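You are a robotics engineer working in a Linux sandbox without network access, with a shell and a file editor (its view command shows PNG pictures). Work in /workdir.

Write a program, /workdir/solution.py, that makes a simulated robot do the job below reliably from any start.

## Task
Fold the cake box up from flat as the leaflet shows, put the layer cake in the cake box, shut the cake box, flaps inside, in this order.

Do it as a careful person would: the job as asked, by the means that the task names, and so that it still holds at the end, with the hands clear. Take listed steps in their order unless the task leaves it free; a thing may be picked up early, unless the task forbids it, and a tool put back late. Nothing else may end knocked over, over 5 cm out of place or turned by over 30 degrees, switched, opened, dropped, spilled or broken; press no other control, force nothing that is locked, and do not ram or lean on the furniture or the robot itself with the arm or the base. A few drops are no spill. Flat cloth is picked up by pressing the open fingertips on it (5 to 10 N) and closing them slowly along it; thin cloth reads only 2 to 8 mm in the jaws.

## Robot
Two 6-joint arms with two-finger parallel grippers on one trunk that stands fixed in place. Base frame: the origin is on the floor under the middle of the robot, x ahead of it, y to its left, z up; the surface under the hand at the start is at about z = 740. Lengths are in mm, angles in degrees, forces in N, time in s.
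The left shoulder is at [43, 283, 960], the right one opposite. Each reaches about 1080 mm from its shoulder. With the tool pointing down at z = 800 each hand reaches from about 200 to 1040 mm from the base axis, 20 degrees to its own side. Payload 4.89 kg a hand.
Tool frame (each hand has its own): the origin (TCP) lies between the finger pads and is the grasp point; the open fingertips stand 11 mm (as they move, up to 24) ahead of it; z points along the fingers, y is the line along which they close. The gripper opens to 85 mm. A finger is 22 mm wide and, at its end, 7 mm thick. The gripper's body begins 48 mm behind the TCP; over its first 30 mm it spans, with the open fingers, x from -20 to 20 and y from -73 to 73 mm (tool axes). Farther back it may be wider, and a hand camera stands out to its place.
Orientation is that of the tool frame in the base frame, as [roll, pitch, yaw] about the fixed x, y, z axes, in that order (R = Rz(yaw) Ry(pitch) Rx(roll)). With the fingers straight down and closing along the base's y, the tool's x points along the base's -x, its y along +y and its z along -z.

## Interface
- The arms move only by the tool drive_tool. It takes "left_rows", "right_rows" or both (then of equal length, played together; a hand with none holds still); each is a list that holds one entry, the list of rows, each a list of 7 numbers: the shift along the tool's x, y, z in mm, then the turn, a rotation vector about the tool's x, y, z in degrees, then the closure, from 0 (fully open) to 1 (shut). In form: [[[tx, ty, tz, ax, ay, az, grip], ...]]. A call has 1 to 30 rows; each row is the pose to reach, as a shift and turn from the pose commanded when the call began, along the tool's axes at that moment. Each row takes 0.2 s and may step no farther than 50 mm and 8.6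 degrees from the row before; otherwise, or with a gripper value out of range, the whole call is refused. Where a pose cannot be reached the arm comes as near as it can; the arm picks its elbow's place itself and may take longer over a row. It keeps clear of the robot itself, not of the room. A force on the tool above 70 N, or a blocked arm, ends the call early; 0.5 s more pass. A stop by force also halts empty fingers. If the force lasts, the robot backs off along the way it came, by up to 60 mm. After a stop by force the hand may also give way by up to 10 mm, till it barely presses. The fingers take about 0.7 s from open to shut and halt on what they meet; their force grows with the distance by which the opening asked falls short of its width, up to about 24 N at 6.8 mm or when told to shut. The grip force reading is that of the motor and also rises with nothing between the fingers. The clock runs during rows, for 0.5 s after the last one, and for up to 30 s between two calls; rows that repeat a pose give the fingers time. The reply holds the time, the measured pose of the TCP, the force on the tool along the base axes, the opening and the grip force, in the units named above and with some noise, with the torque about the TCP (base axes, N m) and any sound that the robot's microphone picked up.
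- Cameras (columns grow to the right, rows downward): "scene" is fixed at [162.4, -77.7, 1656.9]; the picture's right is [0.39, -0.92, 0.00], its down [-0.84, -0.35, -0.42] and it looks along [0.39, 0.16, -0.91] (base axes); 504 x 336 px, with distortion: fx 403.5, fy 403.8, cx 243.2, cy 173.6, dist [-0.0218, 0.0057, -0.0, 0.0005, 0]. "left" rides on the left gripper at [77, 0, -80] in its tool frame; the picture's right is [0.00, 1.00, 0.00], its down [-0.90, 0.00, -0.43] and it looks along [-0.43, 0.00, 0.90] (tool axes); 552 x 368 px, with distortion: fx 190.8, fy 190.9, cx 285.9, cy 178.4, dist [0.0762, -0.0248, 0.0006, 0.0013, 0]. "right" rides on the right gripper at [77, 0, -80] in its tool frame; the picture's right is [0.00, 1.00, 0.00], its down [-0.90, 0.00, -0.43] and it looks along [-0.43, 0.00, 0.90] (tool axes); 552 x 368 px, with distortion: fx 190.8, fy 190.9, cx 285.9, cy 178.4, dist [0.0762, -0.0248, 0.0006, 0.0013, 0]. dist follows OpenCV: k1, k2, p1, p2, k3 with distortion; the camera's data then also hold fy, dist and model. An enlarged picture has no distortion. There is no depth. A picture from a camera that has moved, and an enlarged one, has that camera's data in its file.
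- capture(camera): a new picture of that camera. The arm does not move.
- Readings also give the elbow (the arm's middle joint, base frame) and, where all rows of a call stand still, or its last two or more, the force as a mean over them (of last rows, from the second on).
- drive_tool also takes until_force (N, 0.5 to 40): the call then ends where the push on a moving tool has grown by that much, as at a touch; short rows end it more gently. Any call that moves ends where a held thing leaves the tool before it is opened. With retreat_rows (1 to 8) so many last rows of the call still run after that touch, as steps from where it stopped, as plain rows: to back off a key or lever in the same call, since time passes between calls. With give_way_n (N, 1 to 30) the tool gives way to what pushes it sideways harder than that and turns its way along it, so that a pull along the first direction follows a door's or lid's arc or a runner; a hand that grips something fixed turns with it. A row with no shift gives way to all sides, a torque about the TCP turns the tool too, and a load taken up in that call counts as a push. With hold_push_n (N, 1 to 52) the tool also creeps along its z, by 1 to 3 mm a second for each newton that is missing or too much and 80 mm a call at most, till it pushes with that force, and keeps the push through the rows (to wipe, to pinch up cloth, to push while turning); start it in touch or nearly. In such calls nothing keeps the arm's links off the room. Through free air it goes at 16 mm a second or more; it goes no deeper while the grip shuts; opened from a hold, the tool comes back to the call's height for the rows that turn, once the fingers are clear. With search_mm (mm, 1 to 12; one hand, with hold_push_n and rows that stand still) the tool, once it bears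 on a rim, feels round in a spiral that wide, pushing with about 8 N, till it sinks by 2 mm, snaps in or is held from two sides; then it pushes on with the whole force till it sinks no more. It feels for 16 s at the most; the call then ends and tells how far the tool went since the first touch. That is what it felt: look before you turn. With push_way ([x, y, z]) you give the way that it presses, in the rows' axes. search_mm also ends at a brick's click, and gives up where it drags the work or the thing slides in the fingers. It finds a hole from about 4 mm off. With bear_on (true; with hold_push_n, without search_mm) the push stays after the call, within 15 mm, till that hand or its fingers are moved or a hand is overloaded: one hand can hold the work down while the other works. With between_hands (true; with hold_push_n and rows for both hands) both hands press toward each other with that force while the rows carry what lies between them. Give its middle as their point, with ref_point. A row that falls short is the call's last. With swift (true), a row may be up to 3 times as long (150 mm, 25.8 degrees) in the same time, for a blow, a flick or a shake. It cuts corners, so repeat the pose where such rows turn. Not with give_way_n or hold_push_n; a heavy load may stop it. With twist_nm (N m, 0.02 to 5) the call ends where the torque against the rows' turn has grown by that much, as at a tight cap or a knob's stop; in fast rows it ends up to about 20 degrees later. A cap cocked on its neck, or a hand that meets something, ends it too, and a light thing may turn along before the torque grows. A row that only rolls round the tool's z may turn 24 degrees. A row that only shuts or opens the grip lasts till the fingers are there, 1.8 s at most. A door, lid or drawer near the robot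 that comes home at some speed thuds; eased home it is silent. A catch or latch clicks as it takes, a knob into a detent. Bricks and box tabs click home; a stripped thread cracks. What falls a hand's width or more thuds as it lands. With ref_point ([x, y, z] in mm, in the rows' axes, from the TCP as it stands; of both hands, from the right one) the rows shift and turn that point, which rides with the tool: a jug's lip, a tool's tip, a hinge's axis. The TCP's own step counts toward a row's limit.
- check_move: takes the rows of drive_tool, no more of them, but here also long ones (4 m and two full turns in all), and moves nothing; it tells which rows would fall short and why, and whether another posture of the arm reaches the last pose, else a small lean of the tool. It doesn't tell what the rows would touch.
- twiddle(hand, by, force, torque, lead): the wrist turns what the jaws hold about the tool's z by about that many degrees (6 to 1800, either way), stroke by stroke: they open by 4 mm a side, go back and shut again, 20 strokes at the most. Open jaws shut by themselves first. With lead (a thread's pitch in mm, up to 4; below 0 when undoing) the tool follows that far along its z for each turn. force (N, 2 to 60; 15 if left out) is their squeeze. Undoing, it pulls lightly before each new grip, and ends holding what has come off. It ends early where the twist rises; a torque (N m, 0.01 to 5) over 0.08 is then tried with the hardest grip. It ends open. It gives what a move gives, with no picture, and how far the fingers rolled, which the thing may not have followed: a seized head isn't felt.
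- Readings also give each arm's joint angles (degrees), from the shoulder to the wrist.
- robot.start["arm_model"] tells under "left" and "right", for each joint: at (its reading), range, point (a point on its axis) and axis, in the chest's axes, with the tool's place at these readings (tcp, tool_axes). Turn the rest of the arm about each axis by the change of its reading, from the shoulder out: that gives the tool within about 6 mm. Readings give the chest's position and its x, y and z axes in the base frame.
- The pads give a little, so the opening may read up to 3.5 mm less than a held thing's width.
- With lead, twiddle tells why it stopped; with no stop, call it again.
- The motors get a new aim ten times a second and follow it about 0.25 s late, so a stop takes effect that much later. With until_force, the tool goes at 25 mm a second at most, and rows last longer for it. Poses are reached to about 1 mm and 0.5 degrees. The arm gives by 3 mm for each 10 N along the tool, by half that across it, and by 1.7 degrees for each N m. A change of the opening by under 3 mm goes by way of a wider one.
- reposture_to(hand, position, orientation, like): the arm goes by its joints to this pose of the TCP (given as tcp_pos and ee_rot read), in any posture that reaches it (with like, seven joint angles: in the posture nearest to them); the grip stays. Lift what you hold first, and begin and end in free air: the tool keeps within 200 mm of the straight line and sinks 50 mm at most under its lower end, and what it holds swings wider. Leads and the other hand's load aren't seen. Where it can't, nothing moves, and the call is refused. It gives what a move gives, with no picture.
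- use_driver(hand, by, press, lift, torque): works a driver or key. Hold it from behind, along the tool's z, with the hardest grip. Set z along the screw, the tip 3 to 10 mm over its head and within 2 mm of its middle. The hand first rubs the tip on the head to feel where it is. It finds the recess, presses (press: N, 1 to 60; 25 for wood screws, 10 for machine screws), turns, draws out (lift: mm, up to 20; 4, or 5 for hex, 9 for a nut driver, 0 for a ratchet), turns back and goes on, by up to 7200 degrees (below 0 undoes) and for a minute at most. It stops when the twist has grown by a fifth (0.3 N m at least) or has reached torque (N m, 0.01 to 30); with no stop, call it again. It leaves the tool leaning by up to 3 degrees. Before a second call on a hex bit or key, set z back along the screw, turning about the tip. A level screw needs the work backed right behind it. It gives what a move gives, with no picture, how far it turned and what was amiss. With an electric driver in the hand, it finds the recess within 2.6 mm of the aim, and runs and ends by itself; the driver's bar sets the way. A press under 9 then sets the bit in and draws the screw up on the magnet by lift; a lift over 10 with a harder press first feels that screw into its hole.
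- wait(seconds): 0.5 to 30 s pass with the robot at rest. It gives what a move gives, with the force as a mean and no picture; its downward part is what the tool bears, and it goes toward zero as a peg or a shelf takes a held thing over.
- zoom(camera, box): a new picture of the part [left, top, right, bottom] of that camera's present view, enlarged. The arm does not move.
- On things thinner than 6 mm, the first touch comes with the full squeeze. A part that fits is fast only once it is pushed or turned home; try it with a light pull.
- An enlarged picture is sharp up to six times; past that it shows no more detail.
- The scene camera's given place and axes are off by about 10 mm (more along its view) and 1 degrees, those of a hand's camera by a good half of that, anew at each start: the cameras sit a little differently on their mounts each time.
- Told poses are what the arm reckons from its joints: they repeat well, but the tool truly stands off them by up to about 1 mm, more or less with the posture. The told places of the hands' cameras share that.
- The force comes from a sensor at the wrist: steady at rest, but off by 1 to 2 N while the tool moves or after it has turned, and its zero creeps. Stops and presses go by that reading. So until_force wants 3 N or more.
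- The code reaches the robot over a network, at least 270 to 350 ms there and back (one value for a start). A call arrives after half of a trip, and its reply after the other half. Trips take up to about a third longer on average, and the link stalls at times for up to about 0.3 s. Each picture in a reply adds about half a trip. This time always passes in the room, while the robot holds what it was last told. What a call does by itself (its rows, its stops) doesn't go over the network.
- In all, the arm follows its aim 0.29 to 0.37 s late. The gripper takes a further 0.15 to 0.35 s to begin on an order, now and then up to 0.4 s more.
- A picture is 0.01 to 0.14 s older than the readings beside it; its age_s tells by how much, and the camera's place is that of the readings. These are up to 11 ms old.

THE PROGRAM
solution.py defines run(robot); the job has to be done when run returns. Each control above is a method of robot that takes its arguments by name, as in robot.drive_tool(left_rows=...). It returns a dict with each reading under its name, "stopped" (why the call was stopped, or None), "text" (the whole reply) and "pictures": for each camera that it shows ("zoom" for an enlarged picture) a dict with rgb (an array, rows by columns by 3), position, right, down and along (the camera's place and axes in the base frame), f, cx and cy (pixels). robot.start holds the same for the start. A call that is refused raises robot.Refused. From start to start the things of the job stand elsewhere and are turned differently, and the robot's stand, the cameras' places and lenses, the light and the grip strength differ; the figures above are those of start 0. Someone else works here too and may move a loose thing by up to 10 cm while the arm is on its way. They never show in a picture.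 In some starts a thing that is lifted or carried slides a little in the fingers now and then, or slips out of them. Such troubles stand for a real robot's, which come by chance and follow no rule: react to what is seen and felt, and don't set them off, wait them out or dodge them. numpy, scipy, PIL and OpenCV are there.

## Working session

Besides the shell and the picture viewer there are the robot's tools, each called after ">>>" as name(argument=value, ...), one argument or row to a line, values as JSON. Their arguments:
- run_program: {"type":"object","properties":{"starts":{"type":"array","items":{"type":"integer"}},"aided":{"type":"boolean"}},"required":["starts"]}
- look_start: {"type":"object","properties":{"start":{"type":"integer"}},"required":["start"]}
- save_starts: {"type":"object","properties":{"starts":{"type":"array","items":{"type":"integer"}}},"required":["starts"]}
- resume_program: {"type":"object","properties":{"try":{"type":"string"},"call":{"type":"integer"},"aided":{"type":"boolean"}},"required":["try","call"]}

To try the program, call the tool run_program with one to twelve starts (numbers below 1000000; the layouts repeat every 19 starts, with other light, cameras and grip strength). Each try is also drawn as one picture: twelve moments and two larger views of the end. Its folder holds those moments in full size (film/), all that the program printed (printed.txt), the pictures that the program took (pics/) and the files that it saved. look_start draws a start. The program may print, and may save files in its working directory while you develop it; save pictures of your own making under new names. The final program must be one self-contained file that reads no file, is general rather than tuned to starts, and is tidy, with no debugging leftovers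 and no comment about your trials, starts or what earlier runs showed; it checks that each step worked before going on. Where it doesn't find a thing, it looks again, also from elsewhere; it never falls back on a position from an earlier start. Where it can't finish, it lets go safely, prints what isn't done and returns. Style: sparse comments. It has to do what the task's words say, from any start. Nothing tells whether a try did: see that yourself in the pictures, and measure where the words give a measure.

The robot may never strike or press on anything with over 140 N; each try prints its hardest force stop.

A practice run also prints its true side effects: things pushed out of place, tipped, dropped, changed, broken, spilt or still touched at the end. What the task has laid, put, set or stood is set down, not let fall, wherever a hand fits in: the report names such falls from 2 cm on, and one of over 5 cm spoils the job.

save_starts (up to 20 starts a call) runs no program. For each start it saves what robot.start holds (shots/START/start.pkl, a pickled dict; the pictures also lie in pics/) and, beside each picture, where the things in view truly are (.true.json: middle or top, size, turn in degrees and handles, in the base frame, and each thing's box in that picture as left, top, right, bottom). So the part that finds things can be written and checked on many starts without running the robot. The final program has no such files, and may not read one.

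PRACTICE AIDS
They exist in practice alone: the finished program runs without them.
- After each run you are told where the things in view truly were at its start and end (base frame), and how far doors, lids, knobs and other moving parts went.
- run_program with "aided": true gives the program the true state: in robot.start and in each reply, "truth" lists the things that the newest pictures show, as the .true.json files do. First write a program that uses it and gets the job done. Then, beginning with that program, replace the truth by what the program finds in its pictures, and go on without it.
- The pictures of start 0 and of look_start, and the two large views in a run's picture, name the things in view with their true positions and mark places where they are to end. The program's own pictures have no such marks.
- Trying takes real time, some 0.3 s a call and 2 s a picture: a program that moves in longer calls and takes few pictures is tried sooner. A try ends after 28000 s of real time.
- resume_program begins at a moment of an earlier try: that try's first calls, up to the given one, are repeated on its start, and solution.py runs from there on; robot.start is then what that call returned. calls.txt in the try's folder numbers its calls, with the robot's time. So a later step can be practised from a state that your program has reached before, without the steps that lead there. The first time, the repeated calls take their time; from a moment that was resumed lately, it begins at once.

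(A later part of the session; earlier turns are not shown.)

>>> run_program(
  starts=[18,0,9,13,15,1],
  aided=true,
)

```text
start 18: the program ran to its end; ended at 413 s after 235 calls; force stops 0; side effects: none; picture: runs/047_start18/film.png
truly, at the start (base frame, mm): cake box middle [515.0, 159.0, 741.0], turned 94.0 degrees; layer cake middle [536.0, -103.0, 767.0], turned 105.0 degrees; cake box inside top [514.0, 159.0, 742.0], turned 94.0 degrees; cake board middle [536.0, -103.0, 746.0], turned 101.0 degrees; cake box left side middle [524.0, 47.0, 741.0], turned to -0.0 degrees (shut 90.0, open 0.0); cake box left front ear middle [598.0, 53.0, 741.0], turned to -0.0 degrees (shut 90.0, open 0.0); cake box right front ear middle [580.0, 276.0, 741.0], turned to -0.0 degrees (shut 90.0, open 0.0); cake box right side middle [506.0, 271.0, 741.0], turned to -0.0 degrees (shut 90.0, open 0.0); cake box left lid wing middle [383.0, 46.0, 741.0], turned to 0.0 degrees (shut 90.0, open 0.0); box leaflet middle [830.0, 229.0, 873.0], turned -84.0 degrees; cake box front wall middle [586.0, 164.0, 741.0], turned to -0.0 degrees (shut 90.0, open 0.0); cake box wall top middle [609.0, 166.0, 741.0], turned to -0.0 degrees (shut 90.0, open 0.0); cake box inner wall middle [632.0, 168.0, 741.0], turned to -0.0 degrees (shut 90.0, open 0.0); cake box back wall middle [445.0, 153.0, 741.0], turned to 0.0 degrees (shut 90.0, open 0.0); cake box right lid wing middle [367.0, 250.0, 741.0], turned to 0.0 degrees (shut 90.0, open 0.0); cake box lid middle [378.0, 148.0, 741.0], turned to 0.0 degrees (shut 90.0, open 0.0)
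truly, at the end (base frame, mm): cake box middle [543.0, 189.0, 741.0], turned 91.0 degrees; layer cake middle [536.0, -103.0, 767.0], turned 105.0 degrees; cake box inside top [542.0, 189.0, 742.0], turned 91.0 degrees; cake box left side middle [544.0, 97.0, 762.0], turned to 89.1 degrees (shut 90.0, open 0.0); cake box right side middle [541.0, 280.0, 762.0], turned to 89.1 degrees (shut 90.0, open 0.0); cake box wall top middle [590.0, 190.0, 783.0], turned to 88.9 degrees (shut 90.0, open 0.0); cake box left lid wing middle [404.0, 88.0, 751.0], turned to 43.5 degrees (shut 90.0, open 0.0); cake box right lid wing middle [401.0, 285.0, 752.0], turned to 44.1 degrees (shut 90.0, open 0.0); cake box inner wall middle [587.0, 189.0, 762.0], turned to 90.1 degrees (shut 90.0, open 0.0); cake box front wall middle [593.0, 190.0, 762.0], turned to 89.3 degrees (shut 90.0, open 0.0); cake box back wall middle [472.0, 187.0, 741.0], turned to -0.1 degrees (shut 90.0, open 0.0); cake box lid middle [405.0, 186.0, 741.0], turned to 0.1 degrees (shut 90.0, open 0.0); cake box lid flap middle [342.0, 185.0, 741.0], turned to 0.1 degrees (shut 90.0, open 0.0); cake board middle [536.0, -103.0, 746.0], turned 101.0 degrees; box leaflet middle [830.0, 229.0, 873.0], turned -84.0 degrees
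truly, parts that move: cake box left side turns from 90 (shut) to 0 (open) degrees: -0 at the start, -0 to 156.8 on the way, 89.1 at the end; cake box left front ear turns from 90 (shut) to 0 (open) degrees: -0 at the start, -49.6 to 149.2 on the way, 89.5 at the end; cake box right front ear turns from 90 (shut) to 0 (open) degrees: -0 at the start, -51.2 to 145.2 on the way, 89.5 at the end; cake box right side turns from 90 (shut) to 0 (open) degrees: -0 at the start, -0 to 157.1 on the way, 89.1 at the end; cake box left lid wing turns from 90 (shut) to 0 (open) degrees: 0 at the start, 0 to 86.9 on the way, 43.5 at the end; cake box front wall turns from 90 (shut) to 0 (open) degrees: -0 at the start, -0 to 90.7 on the way, 89.3 at the end; cake box wall top turns from 90 (shut) to 0 (open) degrees: -0 at the start, -0 to 91 on the way, 88.9 at the end; cake box inner wall turns from 90 (shut) to 0 (open) degrees: -0 at the start, -0 to 146.3 on the way, 90.1 at the end
Not done: creasing the lid's flap and what comes after it (it did not work in four attempts).

start 0: the program ran to its end; ended at 566 s after 307 calls; force stops 0; side effects: none; picture: runs/047_start0/film.png
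truly, at the start (base frame, mm): cake box middle [437.0, 150.0, 741.0], turned -40.0 degrees; layer cake middle [497.0, -134.0, 767.0], turned -42.0 degrees; cake box inside top [437.0, 151.0, 742.0], turned -40.0 degrees; cake board middle [497.0, -134.0, 746.0], turned -46.0 degrees; cake box lid middle [525.0, 256.0, 741.0], turned to 0.0 degrees (shut 90.0, open 0.0); cake box back wall middle [482.0, 204.0, 741.0], turned to 0.0 degrees (shut 90.0, open 0.0); cake box lid flap middle [566.0, 304.0, 741.0], turned to 0.0 degrees (shut 90.0, open 0.0); cake box right lid wing middle [606.0, 192.0, 741.0], turned to 0.0 degrees (shut 90.0, open 0.0); cake box left lid wing middle [449.0, 324.0, 741.0], turned to 0.0 degrees (shut 90.0, open 0.0); cake box right front ear middle [474.0, 22.0, 741.0], turned to -0.0 degrees (shut 90.0, open 0.0); cake box right side middle [522.0, 78.0, 741.0], turned to -0.0 degrees (shut 90.0, open 0.0); cake box left side middle [351.0, 223.0, 741.0], turned to -0.0 degrees (shut 90.0, open 0.0); box leaflet middle [782.0, 163.0, 873.0], turned -97.0 degrees; cake box front wall middle [391.0, 96.0, 741.0], turned to -0.0 degrees (shut 90.0, open 0.0); cake box wall top middle [376.0, 78.0, 741.0], turned to -0.0 degrees (shut 90.0, open 0.0); cake box left front ear middle [303.0, 166.0, 741.0], turned to -0.0 degrees (shut 90.0, open 0.0)
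truly, at the end (base frame, mm): cake box middle [505.0, 139.0, 741.0], turned 108.0 degrees; layer cake middle [500.0, 140.0, 757.0], turned -71.0 degrees; cake box right lid wing middle [445.0, 212.0, 770.0], turned to 87.2 degrees (shut 90.0, open 0.0); cake box left lid wing middle [500.0, 44.0, 770.0], turned to 87.2 degrees (shut 90.0, open 0.0); cake box lid flap middle [518.0, 143.0, 793.0], turned to 52.3 degrees (shut 90.0, open 0.0); cake box lid middle [464.0, 126.0, 782.0], turned to 123.5 degrees (shut 90.0, open 0.0); cake box right side middle [477.0, 226.0, 762.0], turned to 89.0 degrees (shut 90.0, open 0.0); cake box left side middle [534.0, 52.0, 762.0], turned to 89.0 degrees (shut 90.0, open 0.0); cake box wall top middle [551.0, 154.0, 783.0], turned to 87.9 degrees (shut 90.0, open 0.0); cake box back wall middle [441.0, 118.0, 752.0], turned to 32.0 degrees (shut 90.0, open 0.0); cake box inner wall middle [548.0, 153.0, 762.0], turned to 91.1 degrees (shut 90.0, open 0.0); cake box front wall middle [553.0, 155.0, 762.0], turned to 89.3 degrees (shut 90.0, open 0.0); cake board middle [497.0, -134.0, 746.0], turned -46.0 degrees; box leaflet middle [782.0, 163.0, 873.0], turned -97.0 degrees
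truly, parts that move: cake box lid turns from 90 (shut) to 0 (open) degrees: 0 at the start, 0 to 125.8 on the way, 123.5 at the end; cake box back wall turns from 90 (shut) to 0 (open) degrees: 0 at the start, -0.4 to 74.9 on the way, 32 at the end; cake box lid flap turns from 90 (shut) to 0 (open) degrees: 0 at the start, 0 to 110.1 on the way, 52.3 at the end; cake box right lid wing turns from 90 (shut) to 0 (open) degrees: 0 at the start, 0 to 95 on the way, 87.2 at the end; cake box left lid wing turns from 90 (shut) to 0 (open) degrees: 0 at the start, 0 to 87.5 on the way, 87.2 at the end; cake box right front ear turns from 90 (shut) to 0 (open) degrees: -0 at the start, -44.4 to 142.5 on the way, 89.5 at the end; cake box right side turns from 90 (shut) to 0 (open) degrees: -0 at the start, -0 to 155.4 on the way, 89 at the end; cake box left side turns from 90 (shut) to 0 (open) degrees: -0 at the start, -0 to 155.9 on the way, 89 at the end
Not done: standing the back wall up and what comes after it (it did not work in four attempts).

start 9: the program ran to its end; ended at 696 s after 365 calls; force stops 0; side effects: none; picture: runs/047_start9/film.png
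truly, at the start (base frame, mm): cake box middle [369.0, 84.0, 741.0], turned -12.0 degrees; layer cake middle [384.0, -264.0, 767.0], turned -54.0 degrees; cake box inside top [369.0, 85.0, 742.0], turned -12.0 degrees; box leaflet middle [659.0, 187.0, 873.0], turned -92.0 degrees; cake box right lid wing middle [499.0, 199.0, 741.0], turned to 0.0 degrees (shut 90.0, open 0.0); cake box right side middle [478.0, 60.0, 741.0], turned to -0.0 degrees (shut 90.0, open 0.0); cake box lid middle [398.0, 218.0, 741.0], turned to 0.0 degrees (shut 90.0, open 0.0); cake box back wall middle [384.0, 153.0, 741.0], turned to 0.0 degrees (shut 90.0, open 0.0); cake box lid flap middle [411.0, 280.0, 741.0], turned to 0.0 degrees (shut 90.0, open 0.0); cake box right front ear middle [462.0, -13.0, 741.0], turned to -0.0 degrees (shut 90.0, open 0.0); cake box front wall middle [354.0, 15.0, 741.0], turned to -0.0 degrees (shut 90.0, open 0.0); cake board middle [384.0, -264.0, 746.0], turned -58.0 degrees; cake box left lid wing middle [298.0, 243.0, 741.0], turned to 0.0 degrees (shut 90.0, open 0.0); cake box wall top middle [349.0, -8.0, 741.0], turned to -0.0 degrees (shut 90.0, open 0.0); cake box inner wall middle [344.0, -31.0, 741.0], turned to -0.0 degrees (shut 90.0, open 0.0); cake box left side middle [259.0, 108.0, 741.0], turned to -0.0 degrees (shut 90.0, open 0.0)
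truly, at the end (base frame, mm): cake box middle [498.0, -101.0, 741.0], turned 62.0 degrees; layer cake middle [497.0, -96.0, 757.0], turned -118.0 degrees; cake box right lid wing middle [510.0, -7.0, 768.0], turned to 87.3 degrees (shut 90.0, open 0.0); cake box left lid wing middle [427.0, -163.0, 768.0], turned to 87.4 degrees (shut 90.0, open 0.0); cake box lid flap middle [512.0, -109.0, 791.0], turned to 48.2 degrees (shut 90.0, open 0.0); cake box lid middle [461.0, -81.0, 781.0], turned to 124.4 degrees (shut 90.0, open 0.0); cake box right side middle [541.0, -20.0, 762.0], turned to 89.2 degrees (shut 90.0, open 0.0); cake box left side middle [455.0, -181.0, 762.0], turned to 89.7 degrees (shut 90.0, open 0.0); cake box wall top middle [540.0, -123.0, 783.0], turned to 91.4 degrees (shut 90.0, open 0.0); cake box back wall middle [439.0, -69.0, 753.0], turned to 33.7 degrees (shut 90.0, open 0.0); cake box inner wall middle [538.0, -122.0, 762.0], turned to 87.6 degrees (shut 90.0, open 0.0); cake box front wall middle [542.0, -124.0, 762.0], turned to 89.3 degrees (shut 90.0, open 0.0); cake board middle [384.0, -264.0, 746.0], turned -58.0 degrees; box leaflet middle [659.0, 185.0, 873.0], turned -91.0 degrees
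truly, parts that move: cake box right lid wing turns from 90 (shut) to 0 (open) degrees: 0 at the start, 0 to 92.3 on the way, 87.3 at the end; cake box right side turns from 90 (shut) to 0 (open) degrees: -0 at the start, -0 to 158.3 on the way, 89.2 at the end; cake box lid turns from 90 (shut) to 0 (open) degrees: 0 at the start, -0.2 to 125.6 on the way, 124.4 at the end; cake box back wall turns from 90 (shut) to 0 (open) degrees: 0 at the start, -0.6 to 78.1 on the way, 33.7 at the end; cake box lid flap turns from 90 (shut) to 0 (open) degrees: 0 at the start, -0.4 to 115.4 on the way, 48.2 at the end; cake box right front ear turns from 90 (shut) to 0 (open) degrees: -0 at the start, -56 to 140.4 on the way, 89.5 at the end; cake box front wall turns from 90 (shut) to 0 (open) degrees: -0 at the start, -0.2 to 90.6 on the way, 89.3 at the end; cake box left lid wing turns from 90 (shut) to 0 (open) degrees: 0 at the start, 0 to 90.7 on the way, 87.4 at the end
folding up the sides: the box did not get to where both hands reach it
folding up the sides: the box did not get to where both hands reach it
Not done: standing the back wall up and what comes after it (it did not work in four attempts).

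start 13: the program ran to its end; ended at 147 s after 83 calls; force stops 0; side effects: none; picture: runs/047_start13/film.png
truly, at the start (base frame, mm): cake box middle [779.0, 71.0, 741.0], turned -141.0 degrees; layer cake middle [625.0, -81.0, 767.0], turned -49.0 degrees; cake box inside top [780.0, 70.0, 742.0], turned -141.0 degrees; cake box inner wall middle [706.0, 162.0, 741.0], turned to -0.0 degrees (shut 90.0, open 0.0); cake box wall top middle [720.0, 144.0, 741.0], turned to -0.0 degrees (shut 90.0, open 0.0); cake box left front ear middle [819.0, 199.0, 741.0], turned to -0.0 degrees (shut 90.0, open 0.0); cake board middle [625.0, -81.0, 746.0], turned -53.0 degrees; cake box front wall middle [735.0, 126.0, 741.0], turned to -0.0 degrees (shut 90.0, open 0.0); cake box left side middle [866.0, 142.0, 741.0], turned to -0.0 degrees (shut 90.0, open 0.0); cake box right front ear middle [646.0, 59.0, 741.0], turned to -0.0 degrees (shut 90.0, open 0.0); cake box right side middle [692.0, 1.0, 741.0], turned to -0.0 degrees (shut 90.0, open 0.0); cake box right lid wing middle [788.0, -102.0, 741.0], turned to 0.0 degrees (shut 90.0, open 0.0); cake box back wall middle [824.0, 16.0, 741.0], turned to 0.0 degrees (shut 90.0, open 0.0); cake box lid middle [866.0, -36.0, 741.0], turned to 0.0 degrees (shut 90.0, open 0.0)
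truly, at the end (base frame, mm): cake box middle [762.0, 175.0, 741.0], turned 17.0 degrees; layer cake middle [625.0, -81.0, 767.0], turned -49.0 degrees; cake box inside top [761.0, 176.0, 742.0], turned 17.0 degrees; cake box right side middle [851.0, 203.0, 762.0], turned to 82.4 degrees (shut 90.0, open 0.0); cake box left side middle [672.0, 146.0, 762.0], turned to 81.6 degrees (shut 90.0, open 0.0); cake box left front ear middle [683.0, 75.0, 760.0], turned to -25.1 degrees (shut 90.0, open 0.0); cake box right front ear middle [884.0, 139.0, 760.0], turned to -28.2 degrees (shut 90.0, open 0.0); cake box back wall middle [740.0, 242.0, 741.0], turned to 0.0 degrees (shut 90.0, open 0.0); cake box right lid wing middle [817.0, 339.0, 741.0], turned to 0.0 degrees (shut 90.0, open 0.0); cake box lid middle [720.0, 306.0, 741.0], turned to -0.0 degrees (shut 90.0, open 0.0); cake box left lid wing middle [621.0, 278.0, 741.0], turned to 0.0 degrees (shut 90.0, open 0.0); cake box front wall middle [783.0, 107.0, 741.0], turned to 0.2 degrees (shut 90.0, open 0.0); cake box wall top middle [790.0, 85.0, 741.0], turned to -0.0 degrees (shut 90.0, open 0.0); cake box inner wall middle [797.0, 63.0, 741.0], turned to -0.0 degrees (shut 90.0, open 0.0); cake box lid flap middle [701.0, 366.0, 741.0], turned to -0.0 degrees (shut 90.0, open 0.0); cake board middle [625.0, -81.0, 746.0], turned -53.0 degrees
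truly, parts that move: cake box inner wall turns from 90 (shut) to 0 (open) degrees: -0 at the start, -0 to -0 on the way, -0 at the end; cake box wall top turns from 90 (shut) to 0 (open) degrees: -0 at the start, -0 to -0 on the way, -0 at the end; cake box left front ear turns from 90 (shut) to 0 (open) degrees: -0 at the start, -40.4 to -0 on the way, -25.1 at the end; cake box front wall turns from 90 (shut) to 0 (open) degrees: -0 at the start, -0 to 0.4 on the way, 0.2 at the end; cake box left side turns from 90 (shut) to 0 (open) degrees: -0 at the start, -0 to 154.5 on the way, 81.6 at the end; cake box right front ear turns from 90 (shut) to 0 (open) degrees: -0 at the start, -42.7 to 0.3 on the way, -28.2 at the end; cake box right side turns from 90 (shut) to 0 (open) degrees: -0 at the start, -0 to 155.2 on the way, 82.4 at the end; cake box right lid wing turns from 90 (shut) to 0 (open) degrees: 0 at the start, 0 to 0 on the way, 0 at the end
folding the ears in: a pose was out of reach
folding the ears in: a pose was out of reach
folding the ears in: a pose was out of reach
folding the ears in: a pose was out of reach
Not done: folding the ears in and what comes after it (it did not work in four attempts).

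start 15: the program ran to its end; ended at 98 s after 185 calls; force stops 0; side effects: none; picture: runs/047_start15/film.png
truly, at the start (base frame, mm): cake box middle [801.0, 126.0, 741.0], turned -23.0 degrees; layer cake middle [673.0, -141.0, 767.0], turned -156.0 degrees; cake box inside top [802.0, 127.0, 742.0], turned -23.0 degrees; cake board middle [673.0, -141.0, 746.0], turned -160.0 degrees; cake box inner wall middle [756.0, 18.0, 741.0], turned to -0.0 degrees (shut 90.0, open 0.0); cake box left side middle [698.0, 169.0, 741.0], turned to -0.0 degrees (shut 90.0, open 0.0); cake box left lid wing middle [760.0, 295.0, 741.0], turned to 0.0 degrees (shut 90.0, open 0.0); cake box wall top middle [765.0, 39.0, 741.0], turned to -0.0 degrees (shut 90.0, open 0.0); cake box left front ear middle [670.0, 100.0, 741.0], turned to -0.0 degrees (shut 90.0, open 0.0); cake box front wall middle [774.0, 60.0, 741.0], turned to -0.0 degrees (shut 90.0, open 0.0); cake box back wall middle [828.0, 191.0, 741.0], turned to 0.0 degrees (shut 90.0, open 0.0)
truly, at the end (base frame, mm): cake box middle [801.0, 126.0, 741.0], turned -23.0 degrees; layer cake middle [673.0, -141.0, 767.0], turned -156.0 degrees; cake box inside top [802.0, 127.0, 742.0], turned -23.0 degrees; cake box inner wall middle [756.0, 18.0, 741.0], turned to -0.0 degrees (shut 90.0, open 0.0); cake box lid middle [854.0, 253.0, 741.0], turned to 0.0 degrees (shut 90.0, open 0.0); cake box wall top middle [765.0, 39.0, 741.0], turned to -0.0 degrees (shut 90.0, open 0.0); cake box back wall middle [828.0, 191.0, 741.0], turned to 0.0 degrees (shut 90.0, open 0.0); cake box front wall middle [774.0, 60.0, 741.0], turned to -0.0 degrees (shut 90.0, open 0.0); cake box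 left lid wing middle [760.0, 295.0, 741.0], turned to 0.0 degrees (shut 90.0, open 0.0); cake box lid flap middle [878.0, 311.0, 741.0], turned to 0.0 degrees (shut 90.0, open 0.0); cake box left front ear middle [670.0, 100.0, 741.0], turned to -0.0 degrees (shut 90.0, open 0.0); cake box right lid wing middle [950.0, 216.0, 741.0], turned to 0.0 degrees (shut 90.0, open 0.0); cake box left side middle [698.0, 169.0, 741.0], turned to -0.0 degrees (shut 90.0, open 0.0); cake box right front ear middle [876.0, 14.0, 741.0], turned to -0.0 degrees (shut 90.0, open 0.0); cake board middle [673.0, -141.0, 746.0], turned -160.0 degrees; cake box right side middle [905.0, 83.0, 741.0], turned to -0.0 degrees (shut 90.0, open 0.0)
truly, parts that move: cake box inner wall turns from 90 (shut) to 0 (open) degrees: -0 at the start, -0 to -0 on the way, -0 at the end; cake box left side turns from 90 (shut) to 0 (open) degrees: -0 at the start, -0 to -0 on the way, -0 at the end; cake box left lid wing turns from 90 (shut) to 0 (open) degrees: 0 at the start, 0 to 0 on the way, 0 at the end; cake box wall top turns from 90 (shut) to 0 (open) degrees: -0 at the start, -0 to -0 on the way, -0 at the end; cake box left front ear turns from 90 (shut) to 0 (open) degrees: -0 at the start, -0 to -0 on the way, -0 at the end; cake box front wall turns from 90 (shut) to 0 (open) degrees: -0 at the start, -0 to -0 on the way, -0 at the end; cake box back wall turns from 90 (shut) to 0 (open) degrees: 0 at the start, 0 to 0 on the way, 0 at the end; cake box lid turns from 90 (shut) to 0 (open) degrees: 0 at the start, 0 to 0 on the way, 0 at the end
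folding up a side: neither side of the blank is within reach
folding up a side: neither side of the blank is within reach
folding up a side: neither side of the blank is within reach
folding up a side: neither side of the blank is within reach
Not done: folding up a side and what comes after it (it did not work in four attempts).

start 1: the program ran to its end; ended at 646 s after 346 calls; force stops 0; side effects: none; picture: runs/047_start1/film.png
truly, at the start (base frame, mm): cake box middle [358.0, 244.0, 741.0], turned -68.0 degrees; layer cake middle [419.0, -29.0, 767.0], turned 81.0 degrees; cake box inside top [359.0, 244.0, 742.0], turned -68.0 degrees; cake box left lid wing middle [448.0, 392.0, 741.0], turned to 0.0 degrees (shut 90.0, open 0.0); cake box lid flap middle [543.0, 321.0, 741.0], turned to 0.0 degrees (shut 90.0, open 0.0); cake box lid middle [485.0, 296.0, 741.0], turned to 0.0 degrees (shut 90.0, open 0.0); box leaflet middle [719.0, 265.0, 873.0], turned -78.0 degrees; cake box back wall middle [423.0, 271.0, 741.0], turned to 0.0 degrees (shut 90.0, open 0.0); cake board middle [419.0, -29.0, 746.0], turned 77.0 degrees; cake box left side middle [315.0, 348.0, 741.0], turned to -0.0 degrees (shut 90.0, open 0.0); cake box right lid wing middle [527.0, 203.0, 741.0], turned to 0.0 degrees (shut 90.0, open 0.0); cake box left front ear middle [247.0, 319.0, 741.0], turned to -0.0 degrees (shut 90.0, open 0.0); cake box right side middle [400.0, 140.0, 741.0], turned to -0.0 degrees (shut 90.0, open 0.0); cake box front wall middle [292.0, 217.0, 741.0], turned to -0.0 degrees (shut 90.0, open 0.0); cake box right front ear middle [332.0, 112.0, 741.0], turned to -0.0 degrees (shut 90.0, open 0.0); cake box wall top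 middle [271.0, 208.0, 741.0], turned to -0.0 degrees (shut 90.0, open 0.0)
truly, at the end (base frame, mm): cake box middle [474.0, 175.0, 741.0], turned 79.0 degrees; cake box right lid wing middle [480.0, 264.0, 775.0], turned to 87.4 degrees (shut 90.0, open 0.0); cake box left lid wing middle [447.0, 91.0, 775.0], turned to 87.1 degrees (shut 90.0, open 0.0); cake box lid middle [458.0, 178.0, 789.0], turned to 96.9 degrees (shut 90.0, open 0.0); cake box right side middle [492.0, 264.0, 762.0], turned to 89.8 degrees (shut 90.0, open 0.0); cake box left side middle [457.0, 85.0, 762.0], turned to 89.1 degrees (shut 90.0, open 0.0); cake box lid flap middle [517.0, 167.0, 788.0], turned to 40.3 degrees (shut 90.0, open 0.0); cake box wall top middle [521.0, 166.0, 783.0], turned to 89.0 degrees (shut 90.0, open 0.0); cake box back wall middle [420.0, 186.0, 761.0], turned to 73.1 degrees (shut 90.0, open 0.0); cake box inner wall middle [518.0, 167.0, 762.0], turned to 90.0 degrees (shut 90.0, open 0.0); cake box front wall middle [523.0, 166.0, 762.0], turned to 89.3 degrees (shut 90.0, open 0.0); cake board middle [415.0, -29.0, 746.0], turned 75.0 degrees; box leaflet middle [719.0, 265.0, 873.0], turned -78.0 degrees
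truly, parts that move: cake box left lid wing turns from 90 (shut) to 0 (open) degrees: 0 at the start, 0 to 92.1 on the way, 87.1 at the end; cake box lid flap turns from 90 (shut) to 0 (open) degrees: 0 at the start, 0 to 112.3 on the way, 40.3 at the end; cake box lid turns from 90 (shut) to 0 (open) degrees: 0 at the start, -0.1 to 100.2 on the way, 96.9 at the end; cake box back wall turns from 90 (shut) to 0 (open) degrees: 0 at the start, -0.5 to 92 on the way, 73.1 at the end; cake box left side turns from 90 (shut) to 0 (open) degrees: -0 at the start, -0 to 156.8 on the way, 89.1 at the end; cake box right lid wing turns from 90 (shut) to 0 (open) degrees: 0 at the start, 0 to 91.8 on the way, 87.4 at the end; cake box left front ear turns from 90 (shut) to 0 (open) degrees: -0 at the start, -50.2 to 143.6 on the way, 89.5 at the end; cake box right side turns from 90 (shut) to 0 (open) degrees: -0 at the start, -0 to 155.8 on the way, 89.8 at the end
putting the cake in: the cake slipped out of the fingers
putting the cake in: the fingers missed the cake
putting the cake in: the box is no longer where it was
standing the back wall up: a pose was out of reach
standing the back wall up: a pose was out of reach
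standing the back wall up: a pose was out of reach
standing the back wall up: stopped in row 8 (left hand): the arm was blocked (arm near the other arm); the commanded pose is now the measured one
Not done: standing the back wall up and what comes after it (it did not work in four attempts).
```

```bash
cd /workdir; sed -n '/^crease_flap/,$p' runs/047_start0/log.txt | cut -c1-170 | head -42; echo ==18; sed -n '/^crease_flap/,$p' runs/047_start18/log.txt | cut -c1-170 | head -5; grep goal runs/047_start18/log.txt
```

```text
crease_flap [] #165
    glance lr err[-1.0 1.0 -0.4] sh0.94 n353
    glance r err[-1.0 0.7 -0.4] sh1.00 n91
    catch edge -0.3 d -2.2 z -0.5 f[-1.2 7.9 5.6]
  look #179 t317 [501.5 135.9 106.3] err[0.1 0.5 0.3] sh0.99 w+=47/44 w-=48/44 flap=2/0
crease_flap [] #179
    glance lr err[-0.6 0.9 0.2] sh0.97 n340
    glance r err[-0.7 1.8 0.2] sh1.00 n92
    catch edge -1.9 d -4.6 z -0.3 f[-2.5 8.9 5.9]
  look #196 t347 [503.6 139.3 107.5] err[0.3 0.3 0.5] sh0.99 w+=47/44 w-=48/44 flap=44/44
    cake in False err[-1.0 -0.4 -0.8] [-258.0 89.3 0.0]
put_cake [] #196
    cake [499.0 -135.6 137.6] err[2.6 0.1 -0.4]
    glance l err[1.7 0.8 0.9] sh0.87 n147
    glance l err[1.8 1.0 0.7] sh0.98 n92
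  look #212 t373 [503.7 139.2 107.4] err[0.3 0.3 0.4] sh0.98 w+=47/44 w-=48/44 flap=41/44
    cake in True err[-0.3 -0.3 1.0] [3.7 5.1 0.0]
crease_lid [] #212
    glance lr err[0.3 -0.2 0.4] sh0.99 n278
    glance r err[-0.5 0.8 0.4] sh1.00 n82
    catch edge -0.9 d -3.4 z -0.5 f[-1.1 9.5 3.8]
  look #229 t406 [504.0 139.1 107.6] err[0.1 -0.0 -0.4] sh0.99 w+=37/36 w-=37/36 flap=39/57 back=40/35 lid=33/38
tuck_lid [] #229
    guide (56, 44, 64, 69, 0.6) l[-0.8 -0.1 -0.6] r[-0.5 0.6 0.3] err[0.1 -0.0 -0.4] back=50 lid=53 w+=36 w-=36 flap=56
    guide (56, 44, 64, 44) l[2.7 0.1 0.2] r[-2.2 -1.0 1.0] err[-0.9 0.3 -0.4] back=50 lid=53 w+=92 w-=87 flap=56
    guide (60, 92, 62, 44) l[2.0 -0.6 1.0] r[-1.4 0.3 2.9] err[-0.6 1.2 -0.4] back=71 lid=78 w+=95 w-=87 flap=56
    guide (60, 92, 62, 57) l[-0.3 -1.3 0.4] r[-0.1 -0.2 1.9] err[0.4 0.9 -0.4] back=71 lid=79 w+=87 w-=87 flap=56
    guide (58, 116, 32, 58) l[0.9 -1.8 1.4] r[-0.0 -1.4 2.9] err[0.4 0.9 -0.4] back=36 lid=124 w+=87 w-=87 flap=56
    guide (58, 116, 32, 58, 1, -15) l[0.1 -0.3 -0.9] r[-0.5 -0.8 1.4] err[0.4 0.9 -0.4] back=36 lid=124 w+=87 w-=87 flap=56
  look #239 t430 [504.9 138.5 108.0] err[-0.4 0.3 0.0] sh0.97 w+=90/87 w-=90/87 flap=70/56 back=36/36 lid=124/124
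tuck_lid [] #239
    guide (56, 44, 64, 69, 0.6) l[-0.6 -0.0 -0.3] r[0.5 0.5 0.6] err[-0.4 0.3 0.0] back=36 lid=124 w+=87 w-=87 flap=56
    guide (56, 44, 64, 44) l[0.8 -1.4 -0.4] r[-0.2 -0.6 1.2] err[-0.4 0.3 0.0] back=36 lid=124 w+=87 w-=87 flap=56
    guide (60, 92, 62, 44) l[0.1 -1.4 0.4] r[-1.2 0.2 1.0] err[-0.4 0.3 0.0] back=36 lid=124 w+=87 w-=87 flap=56
    guide (60, 92, 62, 57) l[-1.2 -1.3 -0.9] r[-0.3 -0.1 1.2] err[-0.4 0.3 0.0] back=36 lid=124 w+=87 w-=87 flap=56
    guide (58, 116, 32, 58) l[0.3 -1.4 0.9] r[-0.5 -0.5 2.6] err[-0.4 0.3 0.0] back=36 lid=125 w+=87 w-=87 flap=56
    guide (58, 116, 32, 58, 1, -15) l[0.3 -1.8 0.0] r[0.0 -0.2 1.1] err[-0.4 0.3 0.0] back=36 lid=125 w+=87 w-=87 flap=56
  look #249 t454 [505.0 138.5 108.0] err[-0.5 0.2 -0.0] sh0.97 w+=90/87 w-=90/87 flap=70/56 back=36/36 lid=124/125
tuck_lid [] #249
    guide (56, 44, 64, 69, 0.6) l[0.0 0.4 -0.7] r[-0.8 0.2 -0.3] err[-0.5 0.2 -0.0] back=36 lid=125 w+=87 w-=87 flap=56
    guide (56, 44, 64, 44) l[1.0 -0.9 0.0] r[-1.2 -1.0 0.8] err[-0.5 0.2 -0.0] back=36 lid=125 w+=87 w-=87 flap=56
    guide (60, 92, 62, 44) l[0.3 -0.3 -1.3] r[-0.8 -0.7 1.5] err[-0.5 0.2 -0.0] back=36 lid=125 w+=87 w-=87 flap=56
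==18
crease_flap [] #162
    glance lr err[-0.6 1.0 0.4] sh0.98 n327
    glance r err[-0.8 1.7 0.3] sh1.00 n93
    catch edge -0.6 d -3.4 z -6.2 f[0.9 8.1 2.9]
  look #181 t314 [541.2 188.4 91.1] err[-0.6 0.8 0.1] sh0.98 w+=46/44 w-=48/44 flap=2/0
    goal [540.7 180.9 89.0] lack -8
    goal [540.7 181.6 89.0] lack -8
```

```bash
cd /workdir; sed -n '/^put_cake/,$p' runs/047_start1/log.txt | cut -c1-230 | head -58; for s in 13 15; do echo == $s; grep -E "drive_tool|check_move" runs/047_start$s/log.txt | cut -c1-170 | head -$([ $s = 15 ] && echo 7 || echo 2); done; echo == 9; grep -E "goal|^slide|look|PRINT" runs/047_start9/log.txt | cut -c1-110 | head -22
```

```text
put_cake [] #223
    cake [418.1 -25.2 80.9] err[3.6 1.5 -0.1]
    glance l err[1.8 -0.2 0.3] sh0.94 n148
PRINT putting the cake in: the cake slipped out of the fingers
  look #237 t440 [471.4 175.8 76.9] err[0.9 -0.2 -0.1] sh0.92 w+=43/42 w-=48/44 flap=58/58
    cake in False err[-2.4 -12.3 1.2] [-208.0 74.0 0.0]
put_cake [] #237
    cake [338.0 -1.3 77.0] err[3.0 3.8 -0.0]
PRINT putting the cake in: the fingers missed the cake
  look #249 t458 [471.9 176.0 77.1] err[1.2 -0.6 0.1] sh0.16 w+=45/42 w-=48/44 flap=57/58
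    cake in False err[-111.5 49.5 1.0] [-202.7 91.0 0.0]
put_cake [] #249
      #252 drive_tool: heard: thud
    cake [309.2 115.3 75.3] err[2.0 1.3 -0.7]
    glance FAILED #258 the box is no longer where it was share 1.00 err[3.2 0.7 0.5] was err[12.1 -12.5 7.1] s+=90 s-=89 e+=90 e-=90 front=89 ridge=89 inner=90 back=-0 w+=42 flap=57
PRINT putting the cake in: the box is no longer where it was
  look #262 t478 [455.5 170.3 70.0] err[1.1 0.9 -0.0] sh0.57 w+=45/42 w-=18/15 flap=58/57
    cake in False err[-1.6 106.1 -1.7] [-101.8 118.6 0.0]
    goal [472.5 173.3 77.0] lack -3
slide [] #262
    glance l err[1.4 0.1 -0.0] sh0.99 n173
  look #272 t502 [472.9 175.7 76.7] err[1.6 0.5 -0.3] sh0.09 w+=45/42 w-=16/15 flap=57/57
put_cake [] #272
      #275 drive_tool: heard: thud
    cake [409.9 60.5 69.9] err[3.2 -2.1 -4.1]
    glance l err[2.5 0.5 0.7] sh0.84 n159
    glance l err[2.9 0.5 0.9] sh0.90 n147
  look #290 t532 [474.1 177.0 77.3] err[1.0 0.1 0.3] sh0.92 w+=43/42 w-=16/15 flap=57/57
    cake in True err[4.0 0.6 0.0] [3.0 4.8 0.0]
crease_lid [] #290
    glance lr err[1.7 -1.2 0.3] sh0.91 n371
    glance r err[1.7 -2.4 0.4] sh0.93 n159
    catch edge 1.6 d -2.2 z -0.6 f[-1.6 10.6 3.1]
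  look #306 t564 [473.2 176.2 78.8] err[1.2 0.1 -0.2] sh0.99 w+=35/32 w-=16/15 flap=57/55 back=47/46 lid=26/27
tuck_lid [] #306
    guide (56, 44, 64, 69, 0.6) l[0.0 0.4 0.6] r[0.2 0.7 -0.5] err[1.2 0.1 -0.2] back=63 lid=33 w+=32 w-=28 flap=55
    guide (56, 44, 64, 44) l[1.8 0.5 0.2] r[-2.8 -0.4 -0.1] err[0.0 0.9 -0.2] back=63 lid=35 w+=92 w-=92 flap=55
    guide (60, 92, 62, 44) l[0.8 0.3 1.8] r[-1.3 0.0 1.0] err[0.0 0.9 -0.2] back=89 lid=54 w+=91 w-=92 flap=55
    guide (60, 92, 62, 57) l[-0.9 0.2 0.7] r[0.2 0.1 -1.0] err[1.0 1.1 -0.2] back=89 lid=54 w+=87 w-=86 flap=55
    guide (58, 116, 32, 58) l[0.5 0.2 8.6] r[-2.0 2.0 6.4] err[1.0 1.1 -0.2] back=72 lid=100 w+=87 w-=87 flap=32
    guide (58, 116, 32, 58, 1, -15) l[-0.1 0.1 0.6] r[-0.3 -0.3 -1.2] err[1.0 1.1 -0.2] back=71 lid=90 w+=87 w-=87 flap=45
  look #316 t588 [483.5 174.9 78.7] err[1.7 -9.3 -0.3] sh0.79 w+=90/87 w-=90/87 flap=64/45 back=56/71 lid=101/90
tuck_lid [] #316
    guide (56, 44, 64, 69, 0.6) l[-0.1 -0.2 -0.5] r[0.2 0.1 -0.8] err[1.7 -9.3 -0.3] back=71 lid=90 w+=87 w-=87 flap=45
    guide (56, 44, 64, 44) l[0.7 -0.5 0.4] r[-0.4 -0.3 -0.8] err[1.7 -9.3 -0.3] back=71 lid=90 w+=87 w-=87 flap=45
    guide (60, 92, 62, 44) l[0.1 -0.6 0.6] r[0.4 -0.4 0.6] err[1.7 -9.3 -0.3] back=77 lid=93 w+=87 w-=87 flap=45
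    guide (60, 92, 62, 57) l[-0.3 -0.9 -0.2] r[0.6 -0.3 -1.1] err[1.7 -9.3 -0.3] back=77 lid=93 w+=87 w-=87 flap=45
    guide (58, 116, 32, 58) l[-0.1 1.7 9.0] r[-1.9 1.2 8.4] err[1.7 -9.3 -0.3] back=73 lid=100 w+=87 w-=87 flap=26
    guide (58, 116, 32, 58, 1, -15) l[-0.6 -0.4 -0.7] r[0.3 -0.6 -1.3] err[1.7 -9.3 -0.3] back=73 lid=97 w+=87 w-=87 flap=40
  look #326 t612 [481.1 175.4 78.8] err[1.8 -6.9 -0.2] sh0.85 w+=90/87 w-=90/87 flap=70/40 back=63/73 lid=105/97
push_home [22] #326
      #327 drive_tool: left hand out of reach, approached as far as the arm can: row 7 (row 7: the arm would meet the other arm; short by 5.0 mm and 4.0 degrees)
      #327 drive_tool: right hand out of reach, approached as far as the arm can: row 7 (row 7: the arm would meet the other arm; short by 4.0 mm and 4.0 degrees)
PRINT standing the back wall up: a pose was out of reach
  look #331 t620 [481.3 175.2 78.7] err[1.6 -7.2 -0.3] sh0.86 w+=90/87 w-=90/87 flap=70/40 back=62/73 lid=105/97
push_home [22] #331
      #332 drive_tool: left hand out of reach, approached as far as the arm can: row 7 (row 7: the arm would meet the other arm; short by 6.0 mm and 5.0 degrees)
      #332 drive_tool: right hand out of reach, approached as far as the arm can: row 7 (row 7: the arm would meet the other arm; short by 3.0 mm and 3.0 degrees)
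== 13
      #26 check_move: left hand would fall short: row 19, 20, 21, 22 (row 19: joint 6 at its end (1 is at the shoulder); short by 6.0 mm and 65.0 degrees; another posture
      #27 check_move: left hand would fall short: row 6, 7, 8, 9, 10, 11, 12, 13, 14 (row 6: joint 6 at its end (1 is at the shoulder); short by 3.0 mm and 81.0 degrees; 
== 15
      #10 check_move: right hand would fall short: row 3 (row 3: joint 3 at its end (1 is at the shoulder); short by 12.0 mm and 1.0 degrees; another posture of the arm r
      #11 check_move: left hand would fall short: row 4, 5 (row 4: the arm would meet the other arm; short by 36.0 mm and 18.0 degrees; another posture of the arm reaches
      #11 check_move: right hand would fall short: row 4, 5 (row 4: the arm would meet the other arm; short by 26.0 mm and 15.0 degrees; another posture of the arm reache
      #12 check_move: left hand would fall short: row 5 (row 5: joint 3 at its end (1 is at the shoulder); short by 14.0 mm and 5.0 degrees; another posture of the arm re
      #12 check_move: right hand would fall short: row 9 (row 9: the arm would meet the other arm; short by 26.0 mm and 0.0 degrees; another posture of the arm reaches th
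      #13 check_move: left hand would fall short: row 5 (row 5: joint 3 at its end (1 is at the shoulder); short by 10.0 mm and 4.0 degrees; another posture of the arm re
      #13 check_move: right hand would fall short: row 9 (row 9: the arm would meet the other arm; short by 25.0 mm and 0.0 degrees; another posture of the arm reaches th
== 9
    goal [383.2 9.5 115.0] lack -13
  look #26 t45 [370.4 83.7 347.7] err[0.5 -0.2 -0.3] sh0.96 s-=83/82 e-=-24/-25 s+=0/0
    goal [367.4 27.7 89.0] lack -5
slide [] #26
  look #37 t73 [388.1 23.5 79.3] err[-0.5 -0.2 0.3] sh0.93 s-=86/82 e-=2/-25 s+=0/0
slide [] #37
  look #47 t95 [380.1 24.8 88.9] err[-1.2 -0.1 -0.1] sh0.89 s-=86/82 e-=3/-25 s+=1/0
slide [] #47
  look #57 t117 [380.0 24.6 88.5] err[-0.4 0.0 -0.5] sh0.87 s-=86/82 e-=3/-25 s+=0/0
slide [] #57
  look #67 t140 [379.8 24.7 88.7] err[-0.3 0.2 -0.3] sh0.87 s-=85/82 e-=3/-25 s+=0/0
PRINT folding up the sides: the box did not get to where both hands reach it
  look #71 t144 [379.7 24.7 88.7] err[-0.3 0.3 -0.3] sh0.89 s-=85/82 e-=3/-25 s+=1/0
    goal [369.7 28.7 91.0] lack -5
slide [] #71
  look #81 t166 [378.6 23.4 90.0] err[-0.6 0.4 -0.0] sh0.93 s-=85/82 e-=3/-25 s+=0/0
slide [] #81
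  look #91 t188 [378.9 22.9 90.1] err[-1.1 0.1 0.1] sh0.92 s-=85/82 e-=3/-25 s+=0/0
slide [] #91
  look #101 t210 [378.8 22.6 90.1] err[-0.4 0.2 0.1] sh0.93 s-=85/82 e-=3/-25 s+=0/0
slide [] #101
  look #111 t232 [378.6 22.5 90.1] err[-0.5 0.4 0.1] sh0.93 s-=84/82 e-=3/-25 s+=-0/0
```

```bash
cd /workdir; ls; wc -l src/*.py dev/*.py
```

```text
__pycache__
dev
geom.py
pics
runs
shots
show_truth.py
solution.py
src
start0
    91 src/a_math.py
    71 src/b_card.py
   238 src/c_view.py
   142 src/d_arms.py
    74 src/e_poses.py
   138 src/f_room.py
   455 src/g_job.py
   109 dev/dbg.py
    24 dev/e1.py
    20 dev/e10.py
    20 dev/e11.py
    50 dev/e12.py
    35 dev/e13.py
    18 dev/e14.py
     5 dev/e15.py
    26 dev/e15a.py
    48 dev/e15b.py
     6 dev/e16.py
    49 dev/e16a.py
    40 dev/e16b.py
     5 dev/e17.py
    17 dev/e17a.py
     5 dev/e18.py
    58 dev/e18b.py
    24 dev/e19.py
    34 dev/e2.py
    25 dev/e20.py
    28 dev/e21.py
    17 dev/e3.py
    35 dev/e4.py
    24 dev/e5.py
    11 dev/e6.py
    18 dev/e7.py
    24 dev/e8.py
    23 dev/e9.py
    45 dev/fake.py
    19 dev/gview.py
   199 dev/lib.py
     4 dev/lp.py
   181 dev/man.py
     9 dev/mont.py
    31 dev/off.py
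    36 dev/ortho.py
    12 dev/r.py
    10 dev/rect.py
    34 dev/s1.py
    15 dev/s2.py
    21 dev/t1.py
    25 dev/t2.py
    27 dev/t3.py
  2675 total
```

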